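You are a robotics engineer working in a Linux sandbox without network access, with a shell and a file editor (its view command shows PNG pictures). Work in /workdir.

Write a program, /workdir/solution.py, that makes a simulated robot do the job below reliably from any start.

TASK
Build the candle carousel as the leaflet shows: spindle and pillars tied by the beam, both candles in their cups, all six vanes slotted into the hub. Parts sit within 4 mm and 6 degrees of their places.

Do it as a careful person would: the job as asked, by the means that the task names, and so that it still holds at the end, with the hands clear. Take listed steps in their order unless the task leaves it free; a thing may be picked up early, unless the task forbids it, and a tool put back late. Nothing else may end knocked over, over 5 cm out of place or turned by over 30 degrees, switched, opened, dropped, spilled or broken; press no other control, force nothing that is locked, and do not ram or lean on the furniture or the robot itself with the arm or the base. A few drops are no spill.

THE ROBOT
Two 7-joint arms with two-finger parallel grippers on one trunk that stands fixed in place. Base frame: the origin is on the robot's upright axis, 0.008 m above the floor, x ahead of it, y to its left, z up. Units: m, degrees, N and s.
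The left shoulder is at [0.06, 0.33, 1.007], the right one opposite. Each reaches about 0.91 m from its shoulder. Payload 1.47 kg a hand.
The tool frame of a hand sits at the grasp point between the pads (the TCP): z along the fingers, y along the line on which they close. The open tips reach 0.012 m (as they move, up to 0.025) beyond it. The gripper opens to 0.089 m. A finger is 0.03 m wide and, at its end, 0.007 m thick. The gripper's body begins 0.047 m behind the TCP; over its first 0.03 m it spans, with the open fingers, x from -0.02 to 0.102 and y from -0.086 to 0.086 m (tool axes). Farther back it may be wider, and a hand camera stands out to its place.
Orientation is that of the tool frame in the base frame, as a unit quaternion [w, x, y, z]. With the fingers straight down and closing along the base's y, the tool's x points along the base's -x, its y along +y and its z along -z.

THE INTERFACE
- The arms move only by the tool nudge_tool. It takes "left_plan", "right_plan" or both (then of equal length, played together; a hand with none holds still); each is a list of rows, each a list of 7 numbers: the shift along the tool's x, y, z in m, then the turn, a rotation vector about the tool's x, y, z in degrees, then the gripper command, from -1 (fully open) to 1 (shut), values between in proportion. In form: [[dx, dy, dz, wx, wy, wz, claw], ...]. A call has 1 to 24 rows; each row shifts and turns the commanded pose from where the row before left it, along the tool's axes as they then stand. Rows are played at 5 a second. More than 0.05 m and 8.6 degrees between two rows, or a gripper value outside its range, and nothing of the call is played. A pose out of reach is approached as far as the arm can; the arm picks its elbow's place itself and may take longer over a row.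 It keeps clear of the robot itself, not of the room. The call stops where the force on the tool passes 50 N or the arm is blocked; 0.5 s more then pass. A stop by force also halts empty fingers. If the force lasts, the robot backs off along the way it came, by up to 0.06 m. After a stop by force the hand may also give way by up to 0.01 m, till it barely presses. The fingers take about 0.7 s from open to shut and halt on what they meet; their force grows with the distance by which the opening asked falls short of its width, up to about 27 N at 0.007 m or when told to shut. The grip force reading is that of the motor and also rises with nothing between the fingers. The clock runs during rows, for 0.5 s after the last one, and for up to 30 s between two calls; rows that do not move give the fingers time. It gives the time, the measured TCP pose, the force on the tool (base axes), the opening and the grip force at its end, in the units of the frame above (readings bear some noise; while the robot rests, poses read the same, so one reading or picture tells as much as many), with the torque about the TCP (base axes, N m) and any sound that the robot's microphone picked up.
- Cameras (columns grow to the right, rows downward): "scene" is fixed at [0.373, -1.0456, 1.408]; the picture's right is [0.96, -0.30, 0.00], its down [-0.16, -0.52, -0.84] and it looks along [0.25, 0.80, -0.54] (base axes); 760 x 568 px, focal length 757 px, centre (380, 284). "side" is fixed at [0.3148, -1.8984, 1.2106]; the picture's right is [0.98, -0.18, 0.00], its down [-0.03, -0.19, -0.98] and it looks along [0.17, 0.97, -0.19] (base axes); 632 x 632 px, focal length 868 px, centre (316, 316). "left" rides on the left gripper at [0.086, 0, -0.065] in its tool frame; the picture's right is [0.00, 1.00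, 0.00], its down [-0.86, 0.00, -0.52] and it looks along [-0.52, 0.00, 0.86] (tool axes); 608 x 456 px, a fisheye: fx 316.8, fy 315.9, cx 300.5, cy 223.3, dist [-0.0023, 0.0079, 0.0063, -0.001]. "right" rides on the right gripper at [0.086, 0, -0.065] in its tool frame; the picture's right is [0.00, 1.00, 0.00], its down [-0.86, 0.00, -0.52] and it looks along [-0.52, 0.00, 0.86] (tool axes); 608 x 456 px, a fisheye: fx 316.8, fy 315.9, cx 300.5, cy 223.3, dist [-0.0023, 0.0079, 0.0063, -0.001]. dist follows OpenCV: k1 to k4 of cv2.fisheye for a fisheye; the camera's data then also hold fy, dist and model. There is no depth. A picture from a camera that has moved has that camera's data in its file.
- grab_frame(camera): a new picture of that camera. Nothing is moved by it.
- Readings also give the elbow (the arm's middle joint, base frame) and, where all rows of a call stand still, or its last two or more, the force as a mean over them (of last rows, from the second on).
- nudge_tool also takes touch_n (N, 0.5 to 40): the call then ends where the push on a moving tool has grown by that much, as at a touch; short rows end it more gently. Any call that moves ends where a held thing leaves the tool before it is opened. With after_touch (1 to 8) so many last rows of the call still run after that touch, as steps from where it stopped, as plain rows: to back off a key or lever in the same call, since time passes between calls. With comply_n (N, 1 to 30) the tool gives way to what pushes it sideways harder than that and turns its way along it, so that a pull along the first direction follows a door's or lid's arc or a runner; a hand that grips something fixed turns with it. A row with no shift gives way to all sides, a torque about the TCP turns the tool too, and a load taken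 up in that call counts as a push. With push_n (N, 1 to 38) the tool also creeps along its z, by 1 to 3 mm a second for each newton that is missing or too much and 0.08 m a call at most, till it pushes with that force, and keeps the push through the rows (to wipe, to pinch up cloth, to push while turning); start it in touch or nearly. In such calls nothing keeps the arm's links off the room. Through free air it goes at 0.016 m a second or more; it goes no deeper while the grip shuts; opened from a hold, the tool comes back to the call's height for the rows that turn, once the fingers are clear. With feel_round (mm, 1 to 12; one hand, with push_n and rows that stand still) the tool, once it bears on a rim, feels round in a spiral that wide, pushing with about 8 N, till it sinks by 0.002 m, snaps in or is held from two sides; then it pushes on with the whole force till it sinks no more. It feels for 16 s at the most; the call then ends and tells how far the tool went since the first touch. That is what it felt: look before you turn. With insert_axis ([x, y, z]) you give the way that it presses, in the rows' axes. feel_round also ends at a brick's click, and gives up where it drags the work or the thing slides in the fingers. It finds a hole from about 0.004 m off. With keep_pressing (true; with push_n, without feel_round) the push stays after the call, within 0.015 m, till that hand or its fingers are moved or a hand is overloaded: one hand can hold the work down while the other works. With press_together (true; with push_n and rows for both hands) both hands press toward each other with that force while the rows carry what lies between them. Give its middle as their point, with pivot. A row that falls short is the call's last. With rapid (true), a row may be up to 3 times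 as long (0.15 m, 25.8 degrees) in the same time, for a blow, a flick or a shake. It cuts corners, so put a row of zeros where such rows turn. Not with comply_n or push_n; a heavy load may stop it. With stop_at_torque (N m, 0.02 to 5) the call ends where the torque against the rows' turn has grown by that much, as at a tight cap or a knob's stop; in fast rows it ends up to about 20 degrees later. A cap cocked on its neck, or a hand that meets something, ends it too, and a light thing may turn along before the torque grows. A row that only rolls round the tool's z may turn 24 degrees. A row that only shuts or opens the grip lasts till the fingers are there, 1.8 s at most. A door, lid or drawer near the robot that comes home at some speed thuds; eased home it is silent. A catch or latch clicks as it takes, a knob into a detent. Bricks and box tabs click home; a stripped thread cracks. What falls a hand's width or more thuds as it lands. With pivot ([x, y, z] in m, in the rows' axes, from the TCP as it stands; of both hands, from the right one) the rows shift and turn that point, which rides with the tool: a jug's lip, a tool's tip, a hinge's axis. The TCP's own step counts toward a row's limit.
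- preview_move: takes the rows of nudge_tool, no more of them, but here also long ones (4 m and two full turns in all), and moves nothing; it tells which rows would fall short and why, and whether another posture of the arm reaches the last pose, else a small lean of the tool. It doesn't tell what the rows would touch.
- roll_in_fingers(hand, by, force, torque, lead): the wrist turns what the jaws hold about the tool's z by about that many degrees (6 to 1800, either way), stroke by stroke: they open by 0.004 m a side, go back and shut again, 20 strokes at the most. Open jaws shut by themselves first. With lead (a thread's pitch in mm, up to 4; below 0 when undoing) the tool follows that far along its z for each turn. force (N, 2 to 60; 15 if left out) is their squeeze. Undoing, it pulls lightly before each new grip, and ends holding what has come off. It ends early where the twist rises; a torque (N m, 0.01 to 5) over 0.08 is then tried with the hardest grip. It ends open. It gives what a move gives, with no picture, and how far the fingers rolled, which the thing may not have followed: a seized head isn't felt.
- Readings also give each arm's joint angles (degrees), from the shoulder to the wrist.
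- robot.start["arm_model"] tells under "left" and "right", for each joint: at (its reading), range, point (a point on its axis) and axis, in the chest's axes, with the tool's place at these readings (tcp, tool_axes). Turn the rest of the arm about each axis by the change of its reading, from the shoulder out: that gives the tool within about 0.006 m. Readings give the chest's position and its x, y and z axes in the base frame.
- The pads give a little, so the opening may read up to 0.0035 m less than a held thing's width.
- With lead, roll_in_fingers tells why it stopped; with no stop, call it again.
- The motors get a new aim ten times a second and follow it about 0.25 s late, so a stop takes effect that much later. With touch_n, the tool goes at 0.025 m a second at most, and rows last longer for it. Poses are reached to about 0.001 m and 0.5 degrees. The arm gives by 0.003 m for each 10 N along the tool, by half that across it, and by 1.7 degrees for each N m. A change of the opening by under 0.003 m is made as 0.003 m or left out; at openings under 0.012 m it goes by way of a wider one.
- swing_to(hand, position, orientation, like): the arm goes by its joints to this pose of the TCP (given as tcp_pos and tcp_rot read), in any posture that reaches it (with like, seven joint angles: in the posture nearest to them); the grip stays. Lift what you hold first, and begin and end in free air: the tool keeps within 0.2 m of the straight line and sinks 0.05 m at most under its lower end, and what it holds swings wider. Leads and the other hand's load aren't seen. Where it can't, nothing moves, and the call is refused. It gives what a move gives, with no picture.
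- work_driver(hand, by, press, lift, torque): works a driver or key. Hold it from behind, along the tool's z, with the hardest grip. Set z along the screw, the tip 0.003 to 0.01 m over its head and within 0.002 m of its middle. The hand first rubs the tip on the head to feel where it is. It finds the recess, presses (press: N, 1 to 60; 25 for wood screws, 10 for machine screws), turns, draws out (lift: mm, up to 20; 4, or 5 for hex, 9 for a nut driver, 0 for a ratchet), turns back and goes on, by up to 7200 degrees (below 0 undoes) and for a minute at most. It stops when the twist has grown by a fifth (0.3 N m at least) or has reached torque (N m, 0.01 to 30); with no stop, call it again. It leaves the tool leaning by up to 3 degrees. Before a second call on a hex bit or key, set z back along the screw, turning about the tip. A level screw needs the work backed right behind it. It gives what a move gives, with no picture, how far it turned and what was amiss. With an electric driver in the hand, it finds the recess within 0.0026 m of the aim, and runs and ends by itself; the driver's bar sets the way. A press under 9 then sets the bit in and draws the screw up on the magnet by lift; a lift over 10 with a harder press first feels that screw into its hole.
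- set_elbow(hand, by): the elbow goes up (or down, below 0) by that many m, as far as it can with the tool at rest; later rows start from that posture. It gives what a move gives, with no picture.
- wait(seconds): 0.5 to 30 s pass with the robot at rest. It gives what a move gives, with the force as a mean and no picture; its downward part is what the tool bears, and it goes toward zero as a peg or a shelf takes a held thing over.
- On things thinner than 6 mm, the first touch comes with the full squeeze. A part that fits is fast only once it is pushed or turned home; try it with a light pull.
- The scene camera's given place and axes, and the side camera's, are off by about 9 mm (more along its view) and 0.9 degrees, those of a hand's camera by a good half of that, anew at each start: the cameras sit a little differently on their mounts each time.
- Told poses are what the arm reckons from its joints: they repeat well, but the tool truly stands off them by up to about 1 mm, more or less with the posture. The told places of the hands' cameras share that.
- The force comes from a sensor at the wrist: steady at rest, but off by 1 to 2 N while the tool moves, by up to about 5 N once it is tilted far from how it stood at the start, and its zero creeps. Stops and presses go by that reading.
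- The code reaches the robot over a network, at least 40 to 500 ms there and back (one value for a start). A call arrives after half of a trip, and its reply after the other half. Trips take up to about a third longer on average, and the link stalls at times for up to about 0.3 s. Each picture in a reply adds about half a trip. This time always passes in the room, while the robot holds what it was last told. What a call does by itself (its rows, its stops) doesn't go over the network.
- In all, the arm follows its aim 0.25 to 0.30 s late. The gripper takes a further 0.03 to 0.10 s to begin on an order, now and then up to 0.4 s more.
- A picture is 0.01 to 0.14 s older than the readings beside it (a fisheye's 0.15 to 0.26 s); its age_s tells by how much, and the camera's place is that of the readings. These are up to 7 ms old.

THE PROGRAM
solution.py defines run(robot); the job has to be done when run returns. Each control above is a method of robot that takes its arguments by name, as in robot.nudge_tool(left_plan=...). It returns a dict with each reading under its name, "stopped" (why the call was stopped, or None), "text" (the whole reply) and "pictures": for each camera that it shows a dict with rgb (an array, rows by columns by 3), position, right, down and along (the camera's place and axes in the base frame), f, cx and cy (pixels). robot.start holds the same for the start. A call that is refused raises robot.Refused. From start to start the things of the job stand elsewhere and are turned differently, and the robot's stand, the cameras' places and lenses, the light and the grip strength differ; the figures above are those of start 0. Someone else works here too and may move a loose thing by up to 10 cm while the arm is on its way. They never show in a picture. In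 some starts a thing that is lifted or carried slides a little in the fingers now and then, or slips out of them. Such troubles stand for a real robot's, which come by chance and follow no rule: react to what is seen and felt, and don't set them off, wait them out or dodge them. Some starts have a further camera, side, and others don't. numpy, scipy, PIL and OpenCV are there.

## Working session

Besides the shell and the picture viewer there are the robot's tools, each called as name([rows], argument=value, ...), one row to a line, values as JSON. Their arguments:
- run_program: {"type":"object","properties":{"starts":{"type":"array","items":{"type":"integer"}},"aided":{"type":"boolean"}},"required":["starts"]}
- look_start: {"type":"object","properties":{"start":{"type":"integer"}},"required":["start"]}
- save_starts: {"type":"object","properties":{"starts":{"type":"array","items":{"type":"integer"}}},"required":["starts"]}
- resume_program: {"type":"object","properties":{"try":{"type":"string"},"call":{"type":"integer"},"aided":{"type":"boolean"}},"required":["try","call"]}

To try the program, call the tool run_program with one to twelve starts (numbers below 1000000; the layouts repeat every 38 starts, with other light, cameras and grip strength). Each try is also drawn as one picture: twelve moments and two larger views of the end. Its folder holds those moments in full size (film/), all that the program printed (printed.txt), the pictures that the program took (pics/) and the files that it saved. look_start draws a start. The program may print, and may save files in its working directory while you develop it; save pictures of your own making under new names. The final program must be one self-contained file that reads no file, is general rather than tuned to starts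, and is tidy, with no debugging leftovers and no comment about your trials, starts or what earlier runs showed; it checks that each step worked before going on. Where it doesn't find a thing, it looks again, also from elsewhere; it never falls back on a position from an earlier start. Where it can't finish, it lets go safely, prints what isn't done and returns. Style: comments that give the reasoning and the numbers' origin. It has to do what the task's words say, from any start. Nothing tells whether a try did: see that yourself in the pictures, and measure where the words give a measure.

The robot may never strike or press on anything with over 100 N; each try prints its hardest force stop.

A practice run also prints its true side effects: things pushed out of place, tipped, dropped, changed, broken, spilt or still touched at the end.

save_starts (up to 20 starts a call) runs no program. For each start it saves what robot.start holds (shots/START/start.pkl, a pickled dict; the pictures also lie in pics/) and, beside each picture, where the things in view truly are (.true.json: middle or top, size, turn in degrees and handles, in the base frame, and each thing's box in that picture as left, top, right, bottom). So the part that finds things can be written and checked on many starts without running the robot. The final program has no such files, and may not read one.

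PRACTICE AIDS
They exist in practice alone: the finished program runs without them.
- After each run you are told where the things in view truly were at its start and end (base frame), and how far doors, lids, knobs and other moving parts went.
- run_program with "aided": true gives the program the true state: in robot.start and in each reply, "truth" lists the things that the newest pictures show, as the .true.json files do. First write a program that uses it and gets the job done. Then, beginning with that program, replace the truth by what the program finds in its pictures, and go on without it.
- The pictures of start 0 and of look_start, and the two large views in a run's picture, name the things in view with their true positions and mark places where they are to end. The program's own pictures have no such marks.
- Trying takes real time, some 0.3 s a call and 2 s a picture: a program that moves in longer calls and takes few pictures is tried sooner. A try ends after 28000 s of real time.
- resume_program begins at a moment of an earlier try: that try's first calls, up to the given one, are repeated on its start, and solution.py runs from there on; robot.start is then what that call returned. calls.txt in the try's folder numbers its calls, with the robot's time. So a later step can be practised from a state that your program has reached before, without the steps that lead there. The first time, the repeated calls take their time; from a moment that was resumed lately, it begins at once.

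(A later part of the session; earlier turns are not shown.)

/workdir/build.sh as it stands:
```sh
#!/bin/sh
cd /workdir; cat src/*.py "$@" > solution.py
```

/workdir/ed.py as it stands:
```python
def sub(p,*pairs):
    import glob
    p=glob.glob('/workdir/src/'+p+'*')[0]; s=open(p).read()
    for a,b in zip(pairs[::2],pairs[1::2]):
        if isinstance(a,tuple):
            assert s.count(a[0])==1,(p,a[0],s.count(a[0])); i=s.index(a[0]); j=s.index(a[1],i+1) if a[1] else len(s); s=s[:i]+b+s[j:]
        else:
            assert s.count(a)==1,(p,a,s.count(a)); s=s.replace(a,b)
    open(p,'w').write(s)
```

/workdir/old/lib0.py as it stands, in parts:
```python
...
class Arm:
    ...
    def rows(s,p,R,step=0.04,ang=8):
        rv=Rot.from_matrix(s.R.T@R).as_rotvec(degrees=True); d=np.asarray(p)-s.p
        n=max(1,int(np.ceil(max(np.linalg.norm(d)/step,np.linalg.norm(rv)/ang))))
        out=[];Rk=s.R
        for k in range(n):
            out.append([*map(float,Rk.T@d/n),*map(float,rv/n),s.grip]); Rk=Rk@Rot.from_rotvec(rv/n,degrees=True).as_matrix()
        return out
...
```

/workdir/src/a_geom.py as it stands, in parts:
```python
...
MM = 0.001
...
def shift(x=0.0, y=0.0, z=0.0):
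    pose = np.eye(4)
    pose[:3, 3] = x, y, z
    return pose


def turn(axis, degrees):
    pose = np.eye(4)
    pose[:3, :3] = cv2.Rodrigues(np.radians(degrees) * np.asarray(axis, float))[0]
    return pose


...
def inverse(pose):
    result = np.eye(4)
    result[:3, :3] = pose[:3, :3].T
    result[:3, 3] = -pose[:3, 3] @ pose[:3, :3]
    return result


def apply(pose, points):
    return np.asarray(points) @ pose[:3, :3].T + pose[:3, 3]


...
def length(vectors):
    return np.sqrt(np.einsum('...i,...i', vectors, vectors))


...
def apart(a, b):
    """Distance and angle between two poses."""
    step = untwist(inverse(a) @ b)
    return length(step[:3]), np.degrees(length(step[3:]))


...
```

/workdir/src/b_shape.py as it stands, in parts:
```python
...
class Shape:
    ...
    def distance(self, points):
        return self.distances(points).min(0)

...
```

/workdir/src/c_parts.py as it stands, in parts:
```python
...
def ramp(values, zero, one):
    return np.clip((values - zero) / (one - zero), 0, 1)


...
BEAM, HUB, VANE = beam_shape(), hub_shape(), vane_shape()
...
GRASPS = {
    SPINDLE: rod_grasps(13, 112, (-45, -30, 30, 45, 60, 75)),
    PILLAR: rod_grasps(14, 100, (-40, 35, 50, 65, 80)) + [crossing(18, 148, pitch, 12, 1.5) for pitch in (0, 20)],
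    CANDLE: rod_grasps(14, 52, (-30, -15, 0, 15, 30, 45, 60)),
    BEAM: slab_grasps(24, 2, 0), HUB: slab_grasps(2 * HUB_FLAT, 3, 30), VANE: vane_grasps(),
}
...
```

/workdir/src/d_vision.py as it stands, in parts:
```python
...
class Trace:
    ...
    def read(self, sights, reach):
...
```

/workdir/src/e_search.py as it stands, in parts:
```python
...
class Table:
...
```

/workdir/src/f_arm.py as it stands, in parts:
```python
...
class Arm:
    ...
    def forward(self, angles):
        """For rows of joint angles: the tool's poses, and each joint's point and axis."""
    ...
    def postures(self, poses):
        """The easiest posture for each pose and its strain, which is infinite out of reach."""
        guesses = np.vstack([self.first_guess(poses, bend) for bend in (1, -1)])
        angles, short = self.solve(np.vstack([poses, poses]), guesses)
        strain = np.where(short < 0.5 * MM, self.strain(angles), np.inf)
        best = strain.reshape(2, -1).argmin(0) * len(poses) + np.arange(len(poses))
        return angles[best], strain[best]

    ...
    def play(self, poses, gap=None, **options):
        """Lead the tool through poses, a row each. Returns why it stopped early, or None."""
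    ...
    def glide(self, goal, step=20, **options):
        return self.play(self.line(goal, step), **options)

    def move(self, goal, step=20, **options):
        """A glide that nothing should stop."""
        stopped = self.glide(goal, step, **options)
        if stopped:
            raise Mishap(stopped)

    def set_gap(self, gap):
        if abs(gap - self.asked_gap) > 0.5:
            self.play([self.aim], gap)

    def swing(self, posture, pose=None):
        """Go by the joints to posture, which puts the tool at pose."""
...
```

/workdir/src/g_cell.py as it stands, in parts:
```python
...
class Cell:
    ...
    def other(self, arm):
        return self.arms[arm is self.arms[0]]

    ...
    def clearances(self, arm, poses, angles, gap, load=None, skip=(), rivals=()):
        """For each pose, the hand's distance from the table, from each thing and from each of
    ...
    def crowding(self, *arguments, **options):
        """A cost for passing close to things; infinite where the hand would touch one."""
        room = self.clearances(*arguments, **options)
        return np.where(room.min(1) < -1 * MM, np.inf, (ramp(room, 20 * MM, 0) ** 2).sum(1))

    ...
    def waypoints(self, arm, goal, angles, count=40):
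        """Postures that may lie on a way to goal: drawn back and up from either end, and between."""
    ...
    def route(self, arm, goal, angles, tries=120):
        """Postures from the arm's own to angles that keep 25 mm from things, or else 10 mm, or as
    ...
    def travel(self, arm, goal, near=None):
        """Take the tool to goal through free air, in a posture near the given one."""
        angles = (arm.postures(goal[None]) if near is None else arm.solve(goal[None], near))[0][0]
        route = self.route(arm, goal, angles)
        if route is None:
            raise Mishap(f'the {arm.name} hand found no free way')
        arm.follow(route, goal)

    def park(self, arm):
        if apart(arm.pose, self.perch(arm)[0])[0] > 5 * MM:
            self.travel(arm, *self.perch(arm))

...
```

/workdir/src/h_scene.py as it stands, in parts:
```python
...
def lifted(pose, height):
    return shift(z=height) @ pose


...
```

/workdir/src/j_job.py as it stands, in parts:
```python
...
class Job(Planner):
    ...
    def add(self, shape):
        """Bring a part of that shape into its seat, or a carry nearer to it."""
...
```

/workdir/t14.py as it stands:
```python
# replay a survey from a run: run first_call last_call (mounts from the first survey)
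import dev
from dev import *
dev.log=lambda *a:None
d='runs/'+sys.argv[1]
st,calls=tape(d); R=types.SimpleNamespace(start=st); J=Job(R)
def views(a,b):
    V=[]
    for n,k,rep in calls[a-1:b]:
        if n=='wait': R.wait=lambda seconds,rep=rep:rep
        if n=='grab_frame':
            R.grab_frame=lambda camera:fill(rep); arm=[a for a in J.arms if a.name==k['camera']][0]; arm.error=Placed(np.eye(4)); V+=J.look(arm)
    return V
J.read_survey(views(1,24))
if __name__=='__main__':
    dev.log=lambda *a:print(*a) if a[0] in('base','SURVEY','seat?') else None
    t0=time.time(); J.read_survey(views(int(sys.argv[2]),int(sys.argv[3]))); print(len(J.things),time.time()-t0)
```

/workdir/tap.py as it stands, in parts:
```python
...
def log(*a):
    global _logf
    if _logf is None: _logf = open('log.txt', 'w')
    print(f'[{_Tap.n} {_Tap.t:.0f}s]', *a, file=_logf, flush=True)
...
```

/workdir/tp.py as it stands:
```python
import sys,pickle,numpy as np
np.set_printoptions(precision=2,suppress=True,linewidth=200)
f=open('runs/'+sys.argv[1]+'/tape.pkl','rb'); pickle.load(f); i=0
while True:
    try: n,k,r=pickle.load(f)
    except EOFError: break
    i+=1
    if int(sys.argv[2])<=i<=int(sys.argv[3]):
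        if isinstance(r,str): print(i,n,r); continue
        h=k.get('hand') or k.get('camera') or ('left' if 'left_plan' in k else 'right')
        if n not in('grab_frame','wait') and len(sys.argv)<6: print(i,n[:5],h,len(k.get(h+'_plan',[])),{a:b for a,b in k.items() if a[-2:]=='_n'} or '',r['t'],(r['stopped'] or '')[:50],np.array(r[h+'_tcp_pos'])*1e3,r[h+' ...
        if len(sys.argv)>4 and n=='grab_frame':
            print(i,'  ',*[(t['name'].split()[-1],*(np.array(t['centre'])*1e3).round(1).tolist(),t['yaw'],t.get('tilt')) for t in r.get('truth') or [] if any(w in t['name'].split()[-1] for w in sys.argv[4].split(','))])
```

```bash
cd /workdir && python - <<'E'
from ed import sub
sub('g_',('''        def from_shape(shape, pose):''','''        # The arms' own feet'''),'''        low, high = (centres - radii[:, None]).min(1), (centres + radii[:, None]).max(1)

        def from_shape(shape, pose):
            middle, reach = apply(pose, shape.middle), np.abs(pose[:3, :3]) @ shape.extent + FAR
            close = ((low < middle + reach) & (high > middle - reach)).all(1)
            local = apply(inverse(pose), centres[close].reshape(-1, 3))
            sizes = np.tile(radii, close.sum())
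            room = length(np.maximum(np.abs(local - shape.middle) - shape.extent, 0)) - sizes
            near = room < FAR
            result = np.full(len(poses), FAR)
            if near.any():
                room[near] = shape.distance(local[near]) - sizes[near]
                result[close] = room.reshape(-1, len(radii)).min(1)
            return result

''','''        radii = np.r_[balls[:, 3], links[0, 4:, 3]]

''','''        radii = np.r_[balls[:, 3], links[0, 4:, 3]]
''','''result = [(centres[..., 2] - radii).min(1) - self.table.height,''','''result = [low[:, 2] - self.table.height,''',
('    def crowding(','    # ---- getting about'),'',
'''class Cell:
''','''def crowding(room, berth):
    """For rows of clearances, a cost for coming nearer than berth; infinite where one is a touch."""
    return np.where(room.min(1) < -1 * MM, np.inf, (ramp(room, berth, 0) ** 2).sum(1))


class Cell:
''',
('    def route(','    def travel('),'''    def route(self, arm, goal, angles, tries=80):
        """Postures from the arm's own to angles, on a way that is short and roomy; or None.

        The way over the waypoints that looks best is tried, which gives its legs their true
        costs, till no other way looks much better.
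        """
        def room(path):
            return self.clearances(arm, arm.forward(path)[0], path, arm.gap, arm.load,
                                   rivals=[self.other(arm).angles])

        def toll(rooms):
            return crowding(np.maximum(rooms, 0), BERTH)

        @functools.lru_cache(None)
        def leg_cost(i, j):
            along = room(np.linspace(nodes[i], nodes[j], 3 + int(sweeps[i, j] / 25)))
            return HALT + sweeps[i, j] * (1 + 20 * toll(along).mean()) if (along >= least).all() else np.inf

        nodes = np.vstack([arm.angles, angles, self.waypoints(arm, goal, angles)])
        sweeps = cdist(nodes * JOINT_SWEEP, nodes * JOINT_SWEEP, 'cityblock')
        rooms = room(nodes)
        # No way comes nearer to a thing than 8 mm, unless one of its ends does.
        least = np.minimum(np.minimum(rooms[0], np.maximum(rooms[1], 2 * MM)) - 2 * MM, 8 * MM)
        stays = np.where((rooms >= least).all(1), 500 * toll(rooms), np.inf)
        legs = HALT + sweeps + np.add.outer(stays, stays)
        best, cheapest = None, np.inf
        for _ in range(tries):
            costs, following = dijkstra(legs, indices=1, return_predecessors=True)
            if costs[0] >= 0.8 * cheapest:
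                break
            way = [0]
            while way[-1] != 1:
                way.append(following[way[-1]])
            for i, j in zip(way, way[1:]):
                # Where a leg proves poor, others from its waypoints are likely to be so too.
                if leg_cost(i, j) > 2 * legs[i, j]:
                    legs[list({i, j} - {0, 1})] *= 1.1
                legs[i, j] = legs[j, i] = leg_cost(i, j)
            cost = sum(map(leg_cost, way, way[1:]))
            if cost < cheapest:
                best, cheapest = list(nodes[way]), cost
        return best

''','''                total[hopeful] += 2 * self.crowding(arm, poses[batch][hopeful], angles[hopeful],
                                                    arm.gap, rivals=rivals)
''','''                room = self.clearances(arm, poses[batch][hopeful], angles[hopeful], arm.gap, rivals=rivals)
                total[hopeful] += 5 * crowding(room, BERTH)
''',('\n\nFAR = 55',None),'','''def carry(poses, points):''','''BERTH = 45 * MM    # what a swing keeps clear by where it can, since its path is known only roughly
FAR = 70 * MM      # clearances beyond this are all alike
JOINT_SWEEP = np.array([10, 10, 8, 8, 4, 5, 2.5])    # mm that the hand sweeps for a degree of each joint
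HALT = 200         # mm of sweep that take as long as a stop and a start


def carry(poses, points):''')
sub('i_','0.3 * self.crowding(arm, stations, angles[open_], gap, skip=skip)','0.3 * crowding(self.clearances(arm, stations, angles[open_], gap, skip=skip), 20 * MM)')
sub('f_',('    def swing(','        self.read(reply)\n        self.aim = pose if'),'''    def swing(self, posture, pose=None):
        """Go by the joints to posture, which puts the tool at pose.

        Where the joints' straight way would take the tool far off its own straight line, the
        robot picks another way, blind to the room. So such a swing is made in halves, as is one
        that the robot refuses; a short one that it refuses goes by rows.
        """
        way = self.forward(np.linspace(self.angles, posture, 9))[0]
        pose = way[-1] if pose is None else pose
        bulge = length((way - np.linspace(way[0], way[-1], 9))[:, :3, 3]).max()
        x, y, z, w = Rotation.from_matrix(pose[:3, :3]).as_quat().tolist()
        reply = None
        if bulge < 40 * MM:
            with contextlib.suppress(self.robot.Refused):
                reply = self.robot.swing_to(hand=self.name, position=pose[:3, 3].tolist(),
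                                            orientation=[w, x, y, z], like=posture.tolist())
        if reply is None:
            if np.abs(posture - self.angles).max() > 20 and max(np.divide(apart(pose, self.pose), (0.04, 10))) > 1:
                self.swing((self.angles + posture) / 2)
                self.swing(posture, pose)
            else:
                self.move(pose)
            return
''')
sub('f_','''            if np.abs(posture - self.angles).max() > 20 and max(np.divide(apart(pose, self.pose), (0.04, 10))) > 1:
''','''            long = max(np.divide(apart(pose, self.pose), (0.04, 10))) > 1
            if bulge >= 40 * MM or (long and np.abs(posture - self.angles).max() > 20):
''')
sub('a_','import collections\n','import collections\nimport contextlib\n')
sub('j_','watcher.set_gap(Arm.OPEN)','watcher.set_gap(min(watcher.asked_gap, 30))')
E
python t15.py | head -22 | cut -c1-150; python tp.py 018_start3 137 141 vane | cut -c1-330;  python tp.py 018_start3 158 165 | cut -c1-200; python tp.py 018_start3 207 210 vane| cut -c1-330; grep -E 'pre-grasp|gap' runs/018_start3/log.txt | tail -9; python - <<'E'
import cv2,numpy as np,glob
fs=sorted(glob.glob('/workdir/runs/018_start3/zoom*.jpg')); print([f[-7:-4] for f in fs])
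E
```

```text
170 199 396 69
1.0868765837061796 5.551178693771362
2 0.06349587440490723
2 0.06511306762695312
8.722144632843083 1.5064213275909424
10.897119584318004 6.529130220413208
3 0.676734447479248
[  2.   1.  -3. 167. -45. -61. -32.] [53. 32. 62. 70. 70. 70. 70. 70. 70. 45. 43. 62.]
[  9.   2.  -1. 163. -36. -57. -32.] [62. 60. 57. 55. 53. 51. 49. 47. 45. 44. 43. 43.]
Mon Jan  4 00:58:40 2027    /tmp/p

         4383058 function calls (4372921 primitive calls) in 14.403 seconds

   Ordered by: cumulative time
   List reduced from 362 to 14 due to restriction <14>

   ncalls  tottime  percall  cumtime  percall filename:lineno(function)
        1    0.000    0.000   14.404   14.404 {built-in method builtins.exec}
        1    0.000    0.000   14.403   14.403 <string>:1(<module>)
        1    0.001    0.001   14.403   14.403 /workdir/t15.py:5(go)
        2    0.018    0.009    8.035    4.018 /workdir/src/g_cell.py:169(vantage)
      888    0.320    0.000    6.989    0.008 /workdir/src/g_cell.py:38(clearances)
138    ('vane', 534.0, -83.0, 739.0, 14.0, 34) ('vane', 650.0, -234.0, 739.0, -101.0, 34) ('vane', 552.0, 103.0, 951.0, 105.0, 3) ('vane', 628.0, 25.0, 949.0, -15.0, 4) ('vane', 653.0, -28.0, 748.0, 162.0, 41) ('vane', 523.0, -2.0, 951.0, -135.0, 3)
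139 nudge right 14 {'touch_n': 4} 1257.4 stopped in row 14 (right hand): the force on the t [ 667.7 -221.1  763.5] [-0.3, -0.9, 1.1] 17.6 [-8, 67, 1, 58, 49, 89, -91] 
140 nudge right 6  1259.3  [ 681.7 -265.5  793. ] [-0.1, -0.5, 0.1] 18.0 [-12, 71, 1, 46, 47, 97, -88] 
141 swing right 0  1262.6  [ 390.  -390.2 1146.7] [0.1, -0.8, 0.4] 18.0 [-13, -42, 0, 129, 5, 73, -14] 
158 swing right 0  1309.5  [ 679.7 -263.4  791.6] [0.2, -0.7, 0.2] 17.2 [-12, 70, 0, 49, 47, 96, -89] 
161 nudge right 14 {'touch_n': 4} 1314.4  [ 667.8 -220.3  763.3] [0.1, -2.2, 2.6] 17.2 [-8, 66, 1, 59, 48, 88, -91] 
162 nudge right 1  1315.5  [ 666.9 -219.2  762.2] [-0.1, -0.6, 0.6] 12.0 [-8, 66, 1, 60, 49, 88, -92] 
163 nudge right 9  1318.0  [ 666.6 -219.3  806.7] [0.1, -0.6, 0.0] 12.0 [-8, 61, 2, 62, 48, 90, -89] 
164 swing right 0  1320.5  [ 588.9   -4.9 1029. ] [0.3, -0.7, 0.3] 12.0 [16, 25, 2, 82, 43, 76, -99] 
165 swing right 0  1321.5  [ 578.8    0.8 1024.6] [0.2, -0.9, 0.4] 12.0 [16, 24, 2, 85, 43, 74, -99] 
208    ('vane', 420.0, -118.0, 739.0, 89.0, 34) ('vane', 583.0, -19.0, 946.0, -75.0, 7) ('vane', 551.0, 103.0, 954.0, 105.0, 1) ('vane', 627.0, 25.0, 948.0, -15.0, 5) ('vane', 653.0, -28.0, 748.0, 162.0, 41) ('vane', 522.0, -2.0, 948.0, -136.0, 6)
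209 nudge left 15 {'touch_n': 4} 1420.1 stopped in row 15 (left hand): the force on the to [ 405.7 -135.6  763.3] [-0.4, 1.4, 2.5] 17.2 [48, 46, 0, 132, -14, -56, -40] 
210 nudge left 6  1422.8  [382.9 -95.3 792.1] [0.2, 0.3, -0.1] 17.2 [47, 38, -1, 144, -15, -59, -40] 
[138 1253s] pre-grasp vane 0.88 61 [ 0.47  0.95  0.75  0.03  0.17 -0.26]
[160 1311s] pre-grasp vane 0.84 59 [ 0.04  1.03  0.54 -0.01 -0.05  0.08]
[162 1316s] gap 12.0 [-0.1 -0.6  0.6]
[193 1381s] pre-grasp vane 0.92 106 [ 0.23 -0.11 -0.2  -0.01 -0.06  0.1 ]
[195 1386s] gap 16.400000000000002 [ 0.5  0.4 -0.1]
[208 1416s] pre-grasp vane 0.87 60 [-0.63  0.04 -0.1  -0.03 -0.17  0.25]
[239 1489s] pre-grasp vane 0.94 61 [ 0.04  0.6   0.    0.01  0.06 -0.08]
[269 1557s] pre-grasp vane 0.89 60 [-0.44  0.65 -0.21 -0.02 -0.11  0.16]
[271 1562s] gap 12.0 [-0.2  0.1  1.1]
['027', '034', '038', '046', '051', '068', '088', '123', '128', '133', '138', '160', '175', '181', '186', '193', '208', '239', '269', '286', '306', '316', '325']
```

```bash
cd /workdir && grep -E '^\[(175|181|286|306|316|325) ' runs/018_start3/log.txt | grep -v shares | cut -c1-170; python tp.py 018_start3 270 326 vane q | grep -v 'found no' | uniq -f1 | cut -c1-330; python - <<'E'
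import cv2,numpy as np
cv2.imwrite('/workdir/v/a.png',np.vstack([cv2.imread(f'/workdir/runs/018_start3/zoom{n}.jpg') for n in (175,286)]))
E
```

```text
[175 1340s]   measured vane ['0.88 29', '0.82 91', '0.71 21'] [ 0.58  0.19 -1.02 -0.21 -0.08  0.25] [0.08 0.08 0.11] 
[175 1340s]   measured hub ['0.73 83', '0.80 90', '0.91 65'] [-1.16 -2.    0.08  0.38 -0.6  -0.28] [0.23 0.26 0.15] 
[175 1340s]   errors [-0.3 -0.4 -0.1 -0.2 -0.2  0.1] [-0.2 -0.2 -0.   0.1 -0.   0.1] [ 0.1 -0.5  0.3 -0.1 -0.1  0. ]
[175 1340s] correction [ 0.07  0.01  1.13  0.76  0.51 -0.18]
[181 1348s]   measured vane ['0.76 51', '0.38 5'] [-0.09 -0.14 -0.15 -0.17 -0.21 -0.08] [0.2  0.33 0.24] 
[181 1348s]   measured hub ['0.80 73', '0.92 60'] [-0.22 -1.8   0.18  0.31 -3.89 -0.16] [0.27 0.31 0.18] 
[181 1348s]   errors [-0.3  0.  -0.   0.1 -0.   0.2] [-0.1 -0.8  0.2 -0.1 -0.1 -0. ]
[181 1348s] made? True [ 0.18  0.54  0.51  0.02 -3.14  0.12]
[286 1589s]   measured vane ['0.77 68', '0.66 71', '0.85 17'] [ 0.35  0.07 -1.69  0.49 -1.23 -0.07] [0.07 0.08 0.13] 
[286 1589s]   measured hub ['0.86 55', '0.92 81', '0.91 62'] [-1.06  0.53  0.36 -3.16 -1.97 -0.29] [0.23 0.21 0.15] 
[286 1589s]   errors [-0.4 -0.3 -0.3 -0.1  0.1 -0.1] [-0.1 -0.3  0.1  0.1  0.  -0. ] [ 0.1  0.  -0.1  0.1  0.   0. ]
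[286 1589s] correction [ 0.25 -0.09  1.49 -0.71  1.61 -0.08]
[306 1657s]   measured vane ['0.63 70', '0.73 79', '0.85 17'] [-0.03 -0.09  0.4   0.29  0.3   0.27] [0.07 0.08 0.14] 
[306 1657s]   measured hub ['0.91 72', '0.88 79', '0.91 53'] [-1.02  0.32  0.22 -3.43  0.66  0.01] [0.21 0.23 0.17] 
[306 1657s]   errors [-0.3 -0.3  0.3  0.  -0.  -0. ] [-0.5 -0.1  0.2  0.   0.1 -0.1] [-0.   0.2  0.1  0.1 -0.1 -0. ]
[306 1657s] correction [ 2.17  0.11 -1.69 -0.56  2.38  0.82]
[316 1673s]   measured vane ['0.62 5', '0.40 42'] [ 0.23 -0.07 -0.93 -0.09 -1.78 -0.09] [0.27 0.35 0.49] 
[316 1673s]   measured hub ['0.89 53', '0.90 74'] [-1.09  0.41 -0.02 -2.39  1.97  0.11] [0.25 0.28 0.2 ] 
[316 1673s]   errors [-0.3 -0.1  0.4  0.1  0.1  0. ] [-0.1  0.2  0.2  0.1  0.  -0.1]
[316 1673s] made? False [ 0.03 -0.22 -0.84 -0.93 -2.84 -0.77]
[325 1688s]   measured vane ['0.82 77', '0.82 86', '0.65 17'] [ 0.46  0.05  0.52 -0.23  1.47  0.08] [0.09 0.08 0.12] 
[325 1688s]   measured hub ['0.83 56', '0.38 62', '0.90 46'] [-0.71  0.49  0.22 -3.73 -0.75 -0.26] [0.24 0.23 0.16] 
[325 1688s]   errors [-0.2 -0.3 -0.2 -0.1  0.1 -0. ] [ 0.1  0.2 -0.   0.   0.1 -0.1] [-0.  -0.2  0.2  0.   0.1 -0. ]
[325 1688s] correction [-0.76  0.3   1.22 -0.23 -1.37  0.14]
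280    ('vane', 507.0, 57.0, 974.0, 164.0, 4) ('vane', 583.0, -19.0, 946.0, -75.0, 7) ('vane', 551.0, 103.0, 954.0, 105.0, 1) ('vane', 627.0, 25.0, 948.0, -15.0, 5) ('vane', 653.0, -28.0, 748.0, 162.0, 41) ('vane', 522.0, -2.0, 948.0, -136.0, 6)
300    ('vane', 507.0, 57.0, 974.0, 164.0, 4) ('vane', 583.0, -19.0, 948.0, -75.0, 6) ('vane', 549.0, 102.0, 953.0, 105.0, 2) ('vane', 627.0, 26.0, 951.0, -15.0, 4) ('vane', 654.0, -28.0, 748.0, 162.0, 41) ('vane', 522.0, -3.0, 947.0, -135.0, 6)
315    ('vane', 505.0, 58.0, 951.0, 165.0, 4) ('vane', 583.0, -19.0, 950.0, -74.0, 5) ('vane', 549.0, 103.0, 951.0, 105.0, 4) ('vane', 627.0, 26.0, 953.0, -14.0, 2) ('vane', 654.0, -29.0, 748.0, 162.0, 41) ('vane', 522.0, -3.0, 947.0, -134.0, 6)
320    ('vane', 505.0, 57.0, 971.0, 165.0, 4) ('vane', 583.0, -19.0, 946.0, -75.0, 7) ('vane', 549.0, 102.0, 954.0, 105.0, 2) ('vane', 627.0, 25.0, 950.0, -14.0, 5) ('vane', 654.0, -29.0, 748.0, 162.0, 41) ('vane', 522.0, -3.0, 947.0, -135.0, 7)
```

View /workdir/v/a.png

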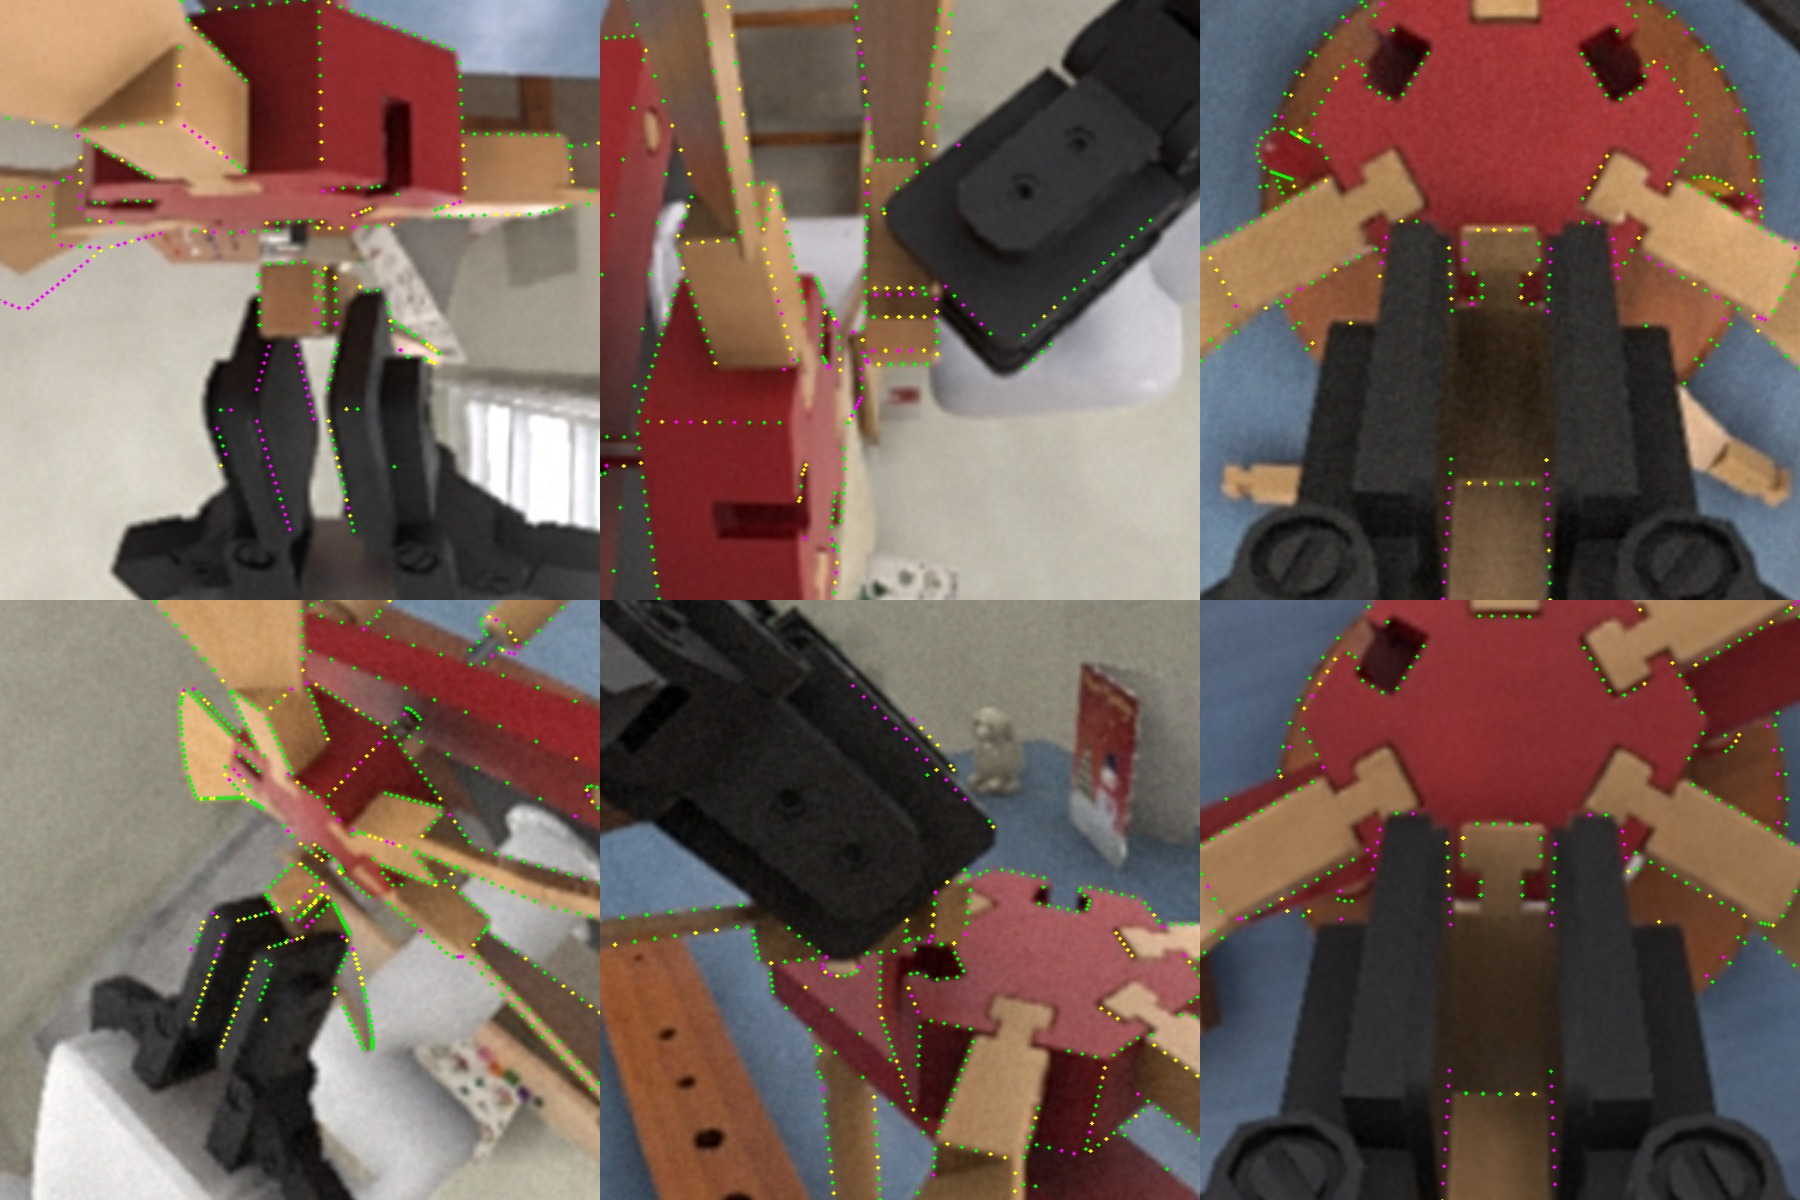

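```bash
cd /workdir && cat > ex9.py <<'E'

def run(robot):
    C = Cell(robot); C.table = Table(0.9)
    for arm in C.arms: arm.glide(lifted(arm.pose, 1.12 - arm.pose[2, 3]), 40)
    for arm in C.arms: C.park(arm)
    rnd = np.random.default_rng(int(abs(C.robot.start['left_tcp_pos'][0]) * 1e4)); out = []
    for arm in C.arms:
        arm.set_gap(12)
        for trial in range(12):
            while True:
                P = shift(rnd.uniform(.48, .68), rnd.uniform(-.1, .1), 1.0) @ turn(Z, arm.side * rnd.uniform(60, 180)) @ shift(.026) @ GRASPS[VANE][rnd.integers(2)].pose
                if arm.postures(P[None])[1][0] < 1: break
            C.travel(arm, lifted(P, .038)); arm.move(lifted(P, .008), 5, touch_n=4)
            P = shift(*rnd.normal(size=2) * .0006) @ P
            trim = np.zeros(3); es = []
            def go(*hs, **o):
                arm.play([shift(*trim) @ lifted(P, h * MM) for h in hs], **o)
                e = (arm.pose - lifted(P, hs[-1] * MM))[:3, 3]; es.append(e * 1e3); return e * [1, 1, 0]
            S = trial % 4
            if S == 0: go(7); go(4, 2); go(1, 0, -.5, touch_n=2.5); go(-2, -4, -7, touch_n=2.5); go(-7); go(-7)
            if S == 1:
                e = go(7, 4, 2)
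                for _ in range(6):
                    if length(e) < .15 * MM: break
                    trim -= 0.8 * e; e = go(2)
                go(1, 0, -.5, touch_n=2.5)
            if S == 2:
                e = go(7, 4, 2)
                for _ in range(4):
                    if length(e) < .15 * MM: break
                    trim -= e; e = go(8, 8, 6, 4, 2)
                go(1, 0, -.5, touch_n=2.5)
            if S == 3:
                go(7)
                for h in (5, 3.5, 2.5, 1.5, .5, -.5): trim -= .7 * go(h)
            log(S, arm.name, arm.angles.round(), *np.round(es, 2)); out.append((S, np.array(es)))
        C.park(arm)
    _pk.dump(out, open('out.pkl', 'wb'))
E
./build.sh ex9.py tap.py
```

```text
(no output)
```

run_program(starts=[0,3,11], aided=true)

```text
start 0: the program ran to its end; ended at 323 s after 217 calls; force stops 0; side effects: none; picture: runs/020_start0/film.png
truly, at the start (base frame, m): carousel base middle [0.583, -0.128, 0.751], turned 5.0 degrees; carousel spindle middle [0.857, 0.291, 0.832], turned 112.0 degrees; carousel pillar middle [0.688, 0.247, 0.825], turned -2.0 degrees; carousel candle middle [0.685, 0.157, 0.773], turned -2.0 degrees; carousel pillar middle [0.686, 0.202, 0.825], turned -2.0 degrees; carousel candle middle [0.684, 0.112, 0.773], turned -2.0 degrees; carousel beam middle [0.551, 0.228, 0.738], turned 13.0 degrees; carousel hub middle [0.487, -0.302, 0.743], turned 137.0 degrees; carousel vane middle [0.653, -0.303, 0.75], turned 175.0 degrees; carousel vane middle [0.649, -0.349, 0.75], turned 175.0 degrees; carousel vane middle [0.645, -0.395, 0.75], turned 175.0 degrees; carousel vane middle [0.641, -0.441, 0.75], turned 175.0 degrees; carousel vane middle [0.637, -0.486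, 0.75], turned 175.0 degrees; carousel vane middle [0.548, -0.473, 0.738], turned 98.0 degrees; carousel parts block middle [0.687, 0.232, 0.743], turned -92.0 degrees
truly, at the end (base frame, m): carousel base middle [0.583, -0.128, 0.751], turned 5.0 degrees; carousel spindle middle [0.857, 0.291, 0.832], turned 112.0 degrees; carousel pillar middle [0.688, 0.247, 0.825], turned -2.0 degrees; carousel candle middle [0.685, 0.157, 0.773], turned -2.0 degrees; carousel pillar middle [0.686, 0.202, 0.825], turned -2.0 degrees; carousel candle middle [0.684, 0.112, 0.773], turned -2.0 degrees; carousel beam middle [0.551, 0.228, 0.738], turned 13.0 degrees; carousel hub middle [0.487, -0.302, 0.743], turned 137.0 degrees; carousel vane middle [0.653, -0.303, 0.75], turned 175.0 degrees; carousel vane middle [0.649, -0.349, 0.75], turned 175.0 degrees; carousel vane middle [0.645, -0.395, 0.75], turned 175.0 degrees; carousel vane middle [0.641, -0.441, 0.75], turned 175.0 degrees; carousel vane middle [0.637, -0.486, 0.75], turned 175.0 degrees; carousel vane middle [0.548, -0.473, 0.738], turned 98.0 degrees

start 3: the program ran to its end; ended at 301 s after 222 calls; force stops 0; side effects: none; picture: runs/020_start3/film.png
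truly, at the start (base frame, m): carousel base middle [0.565, 0.042, 0.751], turned -83.0 degrees; carousel spindle middle [0.704, 0.468, 0.832], turned 15.0 degrees; carousel pillar middle [0.555, 0.336, 0.825], turned -5.0 degrees; carousel candle middle [0.546, 0.246, 0.773], turned -5.0 degrees; carousel pillar middle [0.55, 0.291, 0.825], turned -5.0 degrees; carousel candle middle [0.542, 0.201, 0.773], turned -5.0 degrees; carousel beam middle [0.41, 0.287, 0.739], turned 77.0 degrees; carousel hub middle [0.409, -0.138, 0.743], turned 57.0 degrees; carousel vane middle [0.526, -0.16, 0.75], turned 168.0 degrees; carousel vane middle [0.65, -0.234, 0.739], turned -101.0 degrees; carousel vane middle [0.507, -0.25, 0.75], turned 168.0 degrees; carousel vane middle [0.498, -0.295, 0.75], turned 168.0 degrees; carousel vane middle [0.489, -0.34, 0.75], turned 168.0 degrees; carousel vane middle [0.479, -0.385, 0.75], turned 168.0 degrees; vane rail middle [0.558, -0.284, 0.745], turned 168.0 degrees; carousel parts block middle [0.553, 0.321, 0.744], turned -95.0 degrees
truly, at the end (base frame, m): carousel base middle [0.565, 0.042, 0.751], turned -83.0 degrees; carousel spindle middle [0.704, 0.468, 0.832], turned 15.0 degrees; carousel pillar middle [0.555, 0.336, 0.825], turned -5.0 degrees; carousel candle middle [0.546, 0.246, 0.773], turned -5.0 degrees; carousel pillar middle [0.55, 0.291, 0.825], turned -5.0 degrees; carousel candle middle [0.542, 0.201, 0.773], turned -5.0 degrees; carousel beam middle [0.41, 0.287, 0.739], turned 77.0 degrees; carousel hub middle [0.409, -0.138, 0.743], turned 57.0 degrees; carousel vane middle [0.526, -0.16, 0.75], turned 168.0 degrees; carousel vane middle [0.65, -0.234, 0.739], turned -101.0 degrees; carousel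 vane middle [0.507, -0.25, 0.75], turned 168.0 degrees; carousel vane middle [0.498, -0.295, 0.75], turned 168.0 degrees; carousel vane middle [0.489, -0.34, 0.75], turned 168.0 degrees; carousel vane middle [0.479, -0.385, 0.75], turned 168.0 degrees; carousel parts block middle [0.553, 0.321, 0.744], turned -95.0 degrees; vane rail middle [0.558, -0.284, 0.745], turned 168.0 degrees

start 11: the program ran to its end; ended at 317 s after 211 calls; force stops 0; side effects: none; picture: runs/020_start11/film.png
truly, at the start (base frame, m): carousel base middle [0.581, -0.04, 0.759], turned -81.0 degrees; carousel spindle middle [0.42, 0.43, 0.84], turned 5.0 degrees; carousel pillar middle [0.656, 0.249, 0.833], turned -8.0 degrees; carousel candle middle [0.643, 0.16, 0.781], turned -8.0 degrees; carousel pillar middle [0.65, 0.205, 0.833], turned -8.0 degrees; carousel candle middle [0.637, 0.116, 0.781], turned -8.0 degrees; carousel beam middle [0.412, 0.192, 0.747], turned 178.0 degrees; carousel hub middle [0.472, -0.228, 0.751], turned -84.0 degrees; carousel vane middle [0.603, -0.221, 0.758], turned 169.0 degrees; carousel vane middle [0.594, -0.266, 0.758], turned 169.0 degrees; carousel vane middle [0.586, -0.312, 0.758], turned 169.0 degrees; carousel vane middle [0.577, -0.357, 0.758], turned 169.0 degrees; carousel vane middle [0.568, -0.402, 0.758], turned 169.0 degrees; carousel vane middle [0.375, -0.47, 0.747], turned 147.0 degrees; vane rail middle [0.637, -0.345, 0.753], turned 169.0 degrees; candle carousel leaflet middle [0.864, -0.238, 0.873], turned -85.0 degrees
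truly, at the end (base frame, m): carousel base middle [0.581, -0.04, 0.759], turned -81.0 degrees; carousel spindle middle [0.42, 0.43, 0.84], turned 5.0 degrees; carousel pillar middle [0.656, 0.249, 0.833], turned -8.0 degrees; carousel candle middle [0.643, 0.16, 0.781], turned -8.0 degrees; carousel pillar middle [0.65, 0.205, 0.833], turned -8.0 degrees; carousel candle middle [0.637, 0.116, 0.781], turned -8.0 degrees; carousel beam middle [0.412, 0.192, 0.747], turned 178.0 degrees; carousel hub middle [0.472, -0.228, 0.751], turned -84.0 degrees; carousel vane middle [0.603, -0.221, 0.758], turned 169.0 degrees; carousel vane middle [0.594, -0.266, 0.758], turned 169.0 degrees; carousel vane middle [0.586, -0.312, 0.758], turned 169.0 degrees; carousel vane middle [0.577, -0.357, 0.758], turned 169.0 degrees; carousel vane middle [0.568, -0.402, 0.758], turned 169.0 degrees; carousel vane middle [0.375, -0.47, 0.747], turned 147.0 degrees
```

```bash
cd /workdir && python - <<'E'
import pickle,glob,numpy as np
np.set_printoptions(precision=2,suppress=True,linewidth=200)
O=sum([pickle.load(open(f,'rb')) for f in glob.glob('runs/020_*/out.pkl')],[])
for S in range(4):
    E=[e for s,e in O if s==S]
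    print(S,'final',np.sort([np.hypot(*e[2 if S==0 else -1,:2]) for e in E]),'calls',np.mean([len(e) for e in E]))
    if S in(0,3): print('  rms by step',np.sqrt(np.mean([(e[:,:2]**2).sum(1) for e in E],0)),'z',np.mean([e[:,2] for e in E],0),np.std([e[:,2] for e in E],0))
    else: print('  before last',np.sort([np.hypot(*e[-2,:2]) for e in E]))
E
grep -v REF runs/020_start0/log.txt | cut -d']' -f3- | head -12 | cut -c1-200
```

```text
0 final [0.09 0.12 0.15 0.21 0.25 0.32 0.32 0.35 0.37 0.37 0.42 0.43 0.44 0.45 0.55 0.59 0.71 0.83] calls 6.0
  rms by step [0.53 0.44 0.43 0.42 0.4  0.4 ] z [-0.03  0.16  0.04 -0.02  0.23  0.2 ] [0.29 0.29 0.33 0.28 0.29 0.27]
1 final [0.08 0.13 0.17 0.21 0.23 0.23 0.33 0.38 0.4  0.45 0.46 0.51 0.56 0.59 0.62 0.73 0.9  1.  ] calls 7.5
  before last [0.11 0.12 0.15 0.24 0.27 0.29 0.29 0.36 0.4  0.41 0.52 0.61 0.68 0.8  0.94 0.96 1.13 1.17]
2 final [0.09 0.1  0.1  0.16 0.17 0.26 0.29 0.29 0.34 0.34 0.35 0.37 0.5  0.56 0.68 0.68 0.74 0.83] calls 5.333333333333333
  before last [0.11 0.11 0.12 0.14 0.14 0.14 0.18 0.21 0.23 0.34 0.35 0.39 0.39 0.52 0.55 0.56 0.6  0.81]
3 final [0.11 0.2  0.23 0.31 0.33 0.34 0.37 0.39 0.4  0.42 0.42 0.49 0.52 0.53 0.53 0.66 0.82 0.85] calls 7.0
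  rms by step [0.46 0.45 0.62 0.68 0.66 0.54 0.48] z [ 0.1  -0.15  0.24  0.07  0.15 -0.   -0.05] [0.26 0.32 0.33 0.32 0.3  0.26 0.27]
 [-0.15 -0.43 -0.36] [-0.05 -0.43  0.34] [-0.05 -0.43 -0.26] [-0.45 -0.03  0.04] [-0.35 -0.03  0.04] [-0.35 -0.03  0.04]
 [-0.2  -0.07  0.14] [ 0.2   0.03 -0.06] [ 0.2   0.03 -0.06] [ 0.2   0.03 -0.06] [-0.5   0.33 -0.06] [ 0.5   0.23 -0.06] [-0.9  -0.67  0.14] [-0.6  -0.67  0.24]
 [ 0.27 -0.    0.54] [-0.03  0.2  -0.26] [-0.23 -0.7  -0.36] [0.17 0.6  0.14] [-0.33 -0.2  -0.16] [ 0.17 -0.2   0.34]
 [0.05 0.5  0.19] [-0.25 -0.4   0.09] [0.15 0.1  0.29] [-0.05  0.2  -0.41] [ 0.05 -0.    0.19] [ 0.05  0.2  -0.11] [ 0.05  0.1  -0.11]
 [ 0.08 -0.35  0.34] [ 0.38 -0.05  0.44] [ 0.28 -0.25  0.24] [ 0.28  0.35 -0.56] [ 0.28  0.05 -0.06] [ 0.28  0.05 -0.06]
 [-0.1  -0.58  0.39] [0.3  0.72 0.69] [-0.1  -0.48  0.59] [-0.1  -0.38  0.59] [ 0.2   0.42 -0.21] [ 0.1   0.22 -0.01] [ 0.1   0.22 -0.01] [0.2  0.52 0.39]
 [ 0.4  -0.12  0.04] [-1.    0.18 -0.16] [ 0.4  -0.12 -0.26] [-0.    0.58 -0.46] [-0.   -0.52  0.44] [ 0.2  -0.52 -0.16]
 [ 0.02 -0.53  0.14] [ 0.12 -0.33  0.04] [ 0.12 -0.13  0.64] [-0.18 -0.33  0.54] [0.52 0.77 0.44] [-0.38 -0.33 -0.06] [-0.28 -0.13 -0.16]
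 [-0.5  -0.09 -0.01] [-0.4   0.01  0.09] [-0.3   0.11 -0.01] [-0.1   0.01  0.59] [-0.2   0.01  0.69] [-0.2   0.01  0.69]
 [ 0.27 -0.18 -0.51] [-0.53  0.42  0.19] [ 0.47  0.02 -0.21] [ 0.37  0.02 -0.01] [-0.63  0.12  0.29] [ 0.37  0.12 -0.21] [ 0.27  0.12 -0.01] [-0.33  0.32  0.49]
 [ 0.12  0.52 -0.51] [-0.28 -0.68  0.09] [ 0.12  0.02 -0.01] [0.32 0.12 0.39]
 [-0.57 -0.08  0.44] [-0.47 -0.18  0.34] [ 0.13  0.62 -0.36] [ 0.73 -0.68 -0.06] [-0.47 -0.48 -0.16] [0.23 0.72 0.14] [ 0.03  0.52 -0.06]
```

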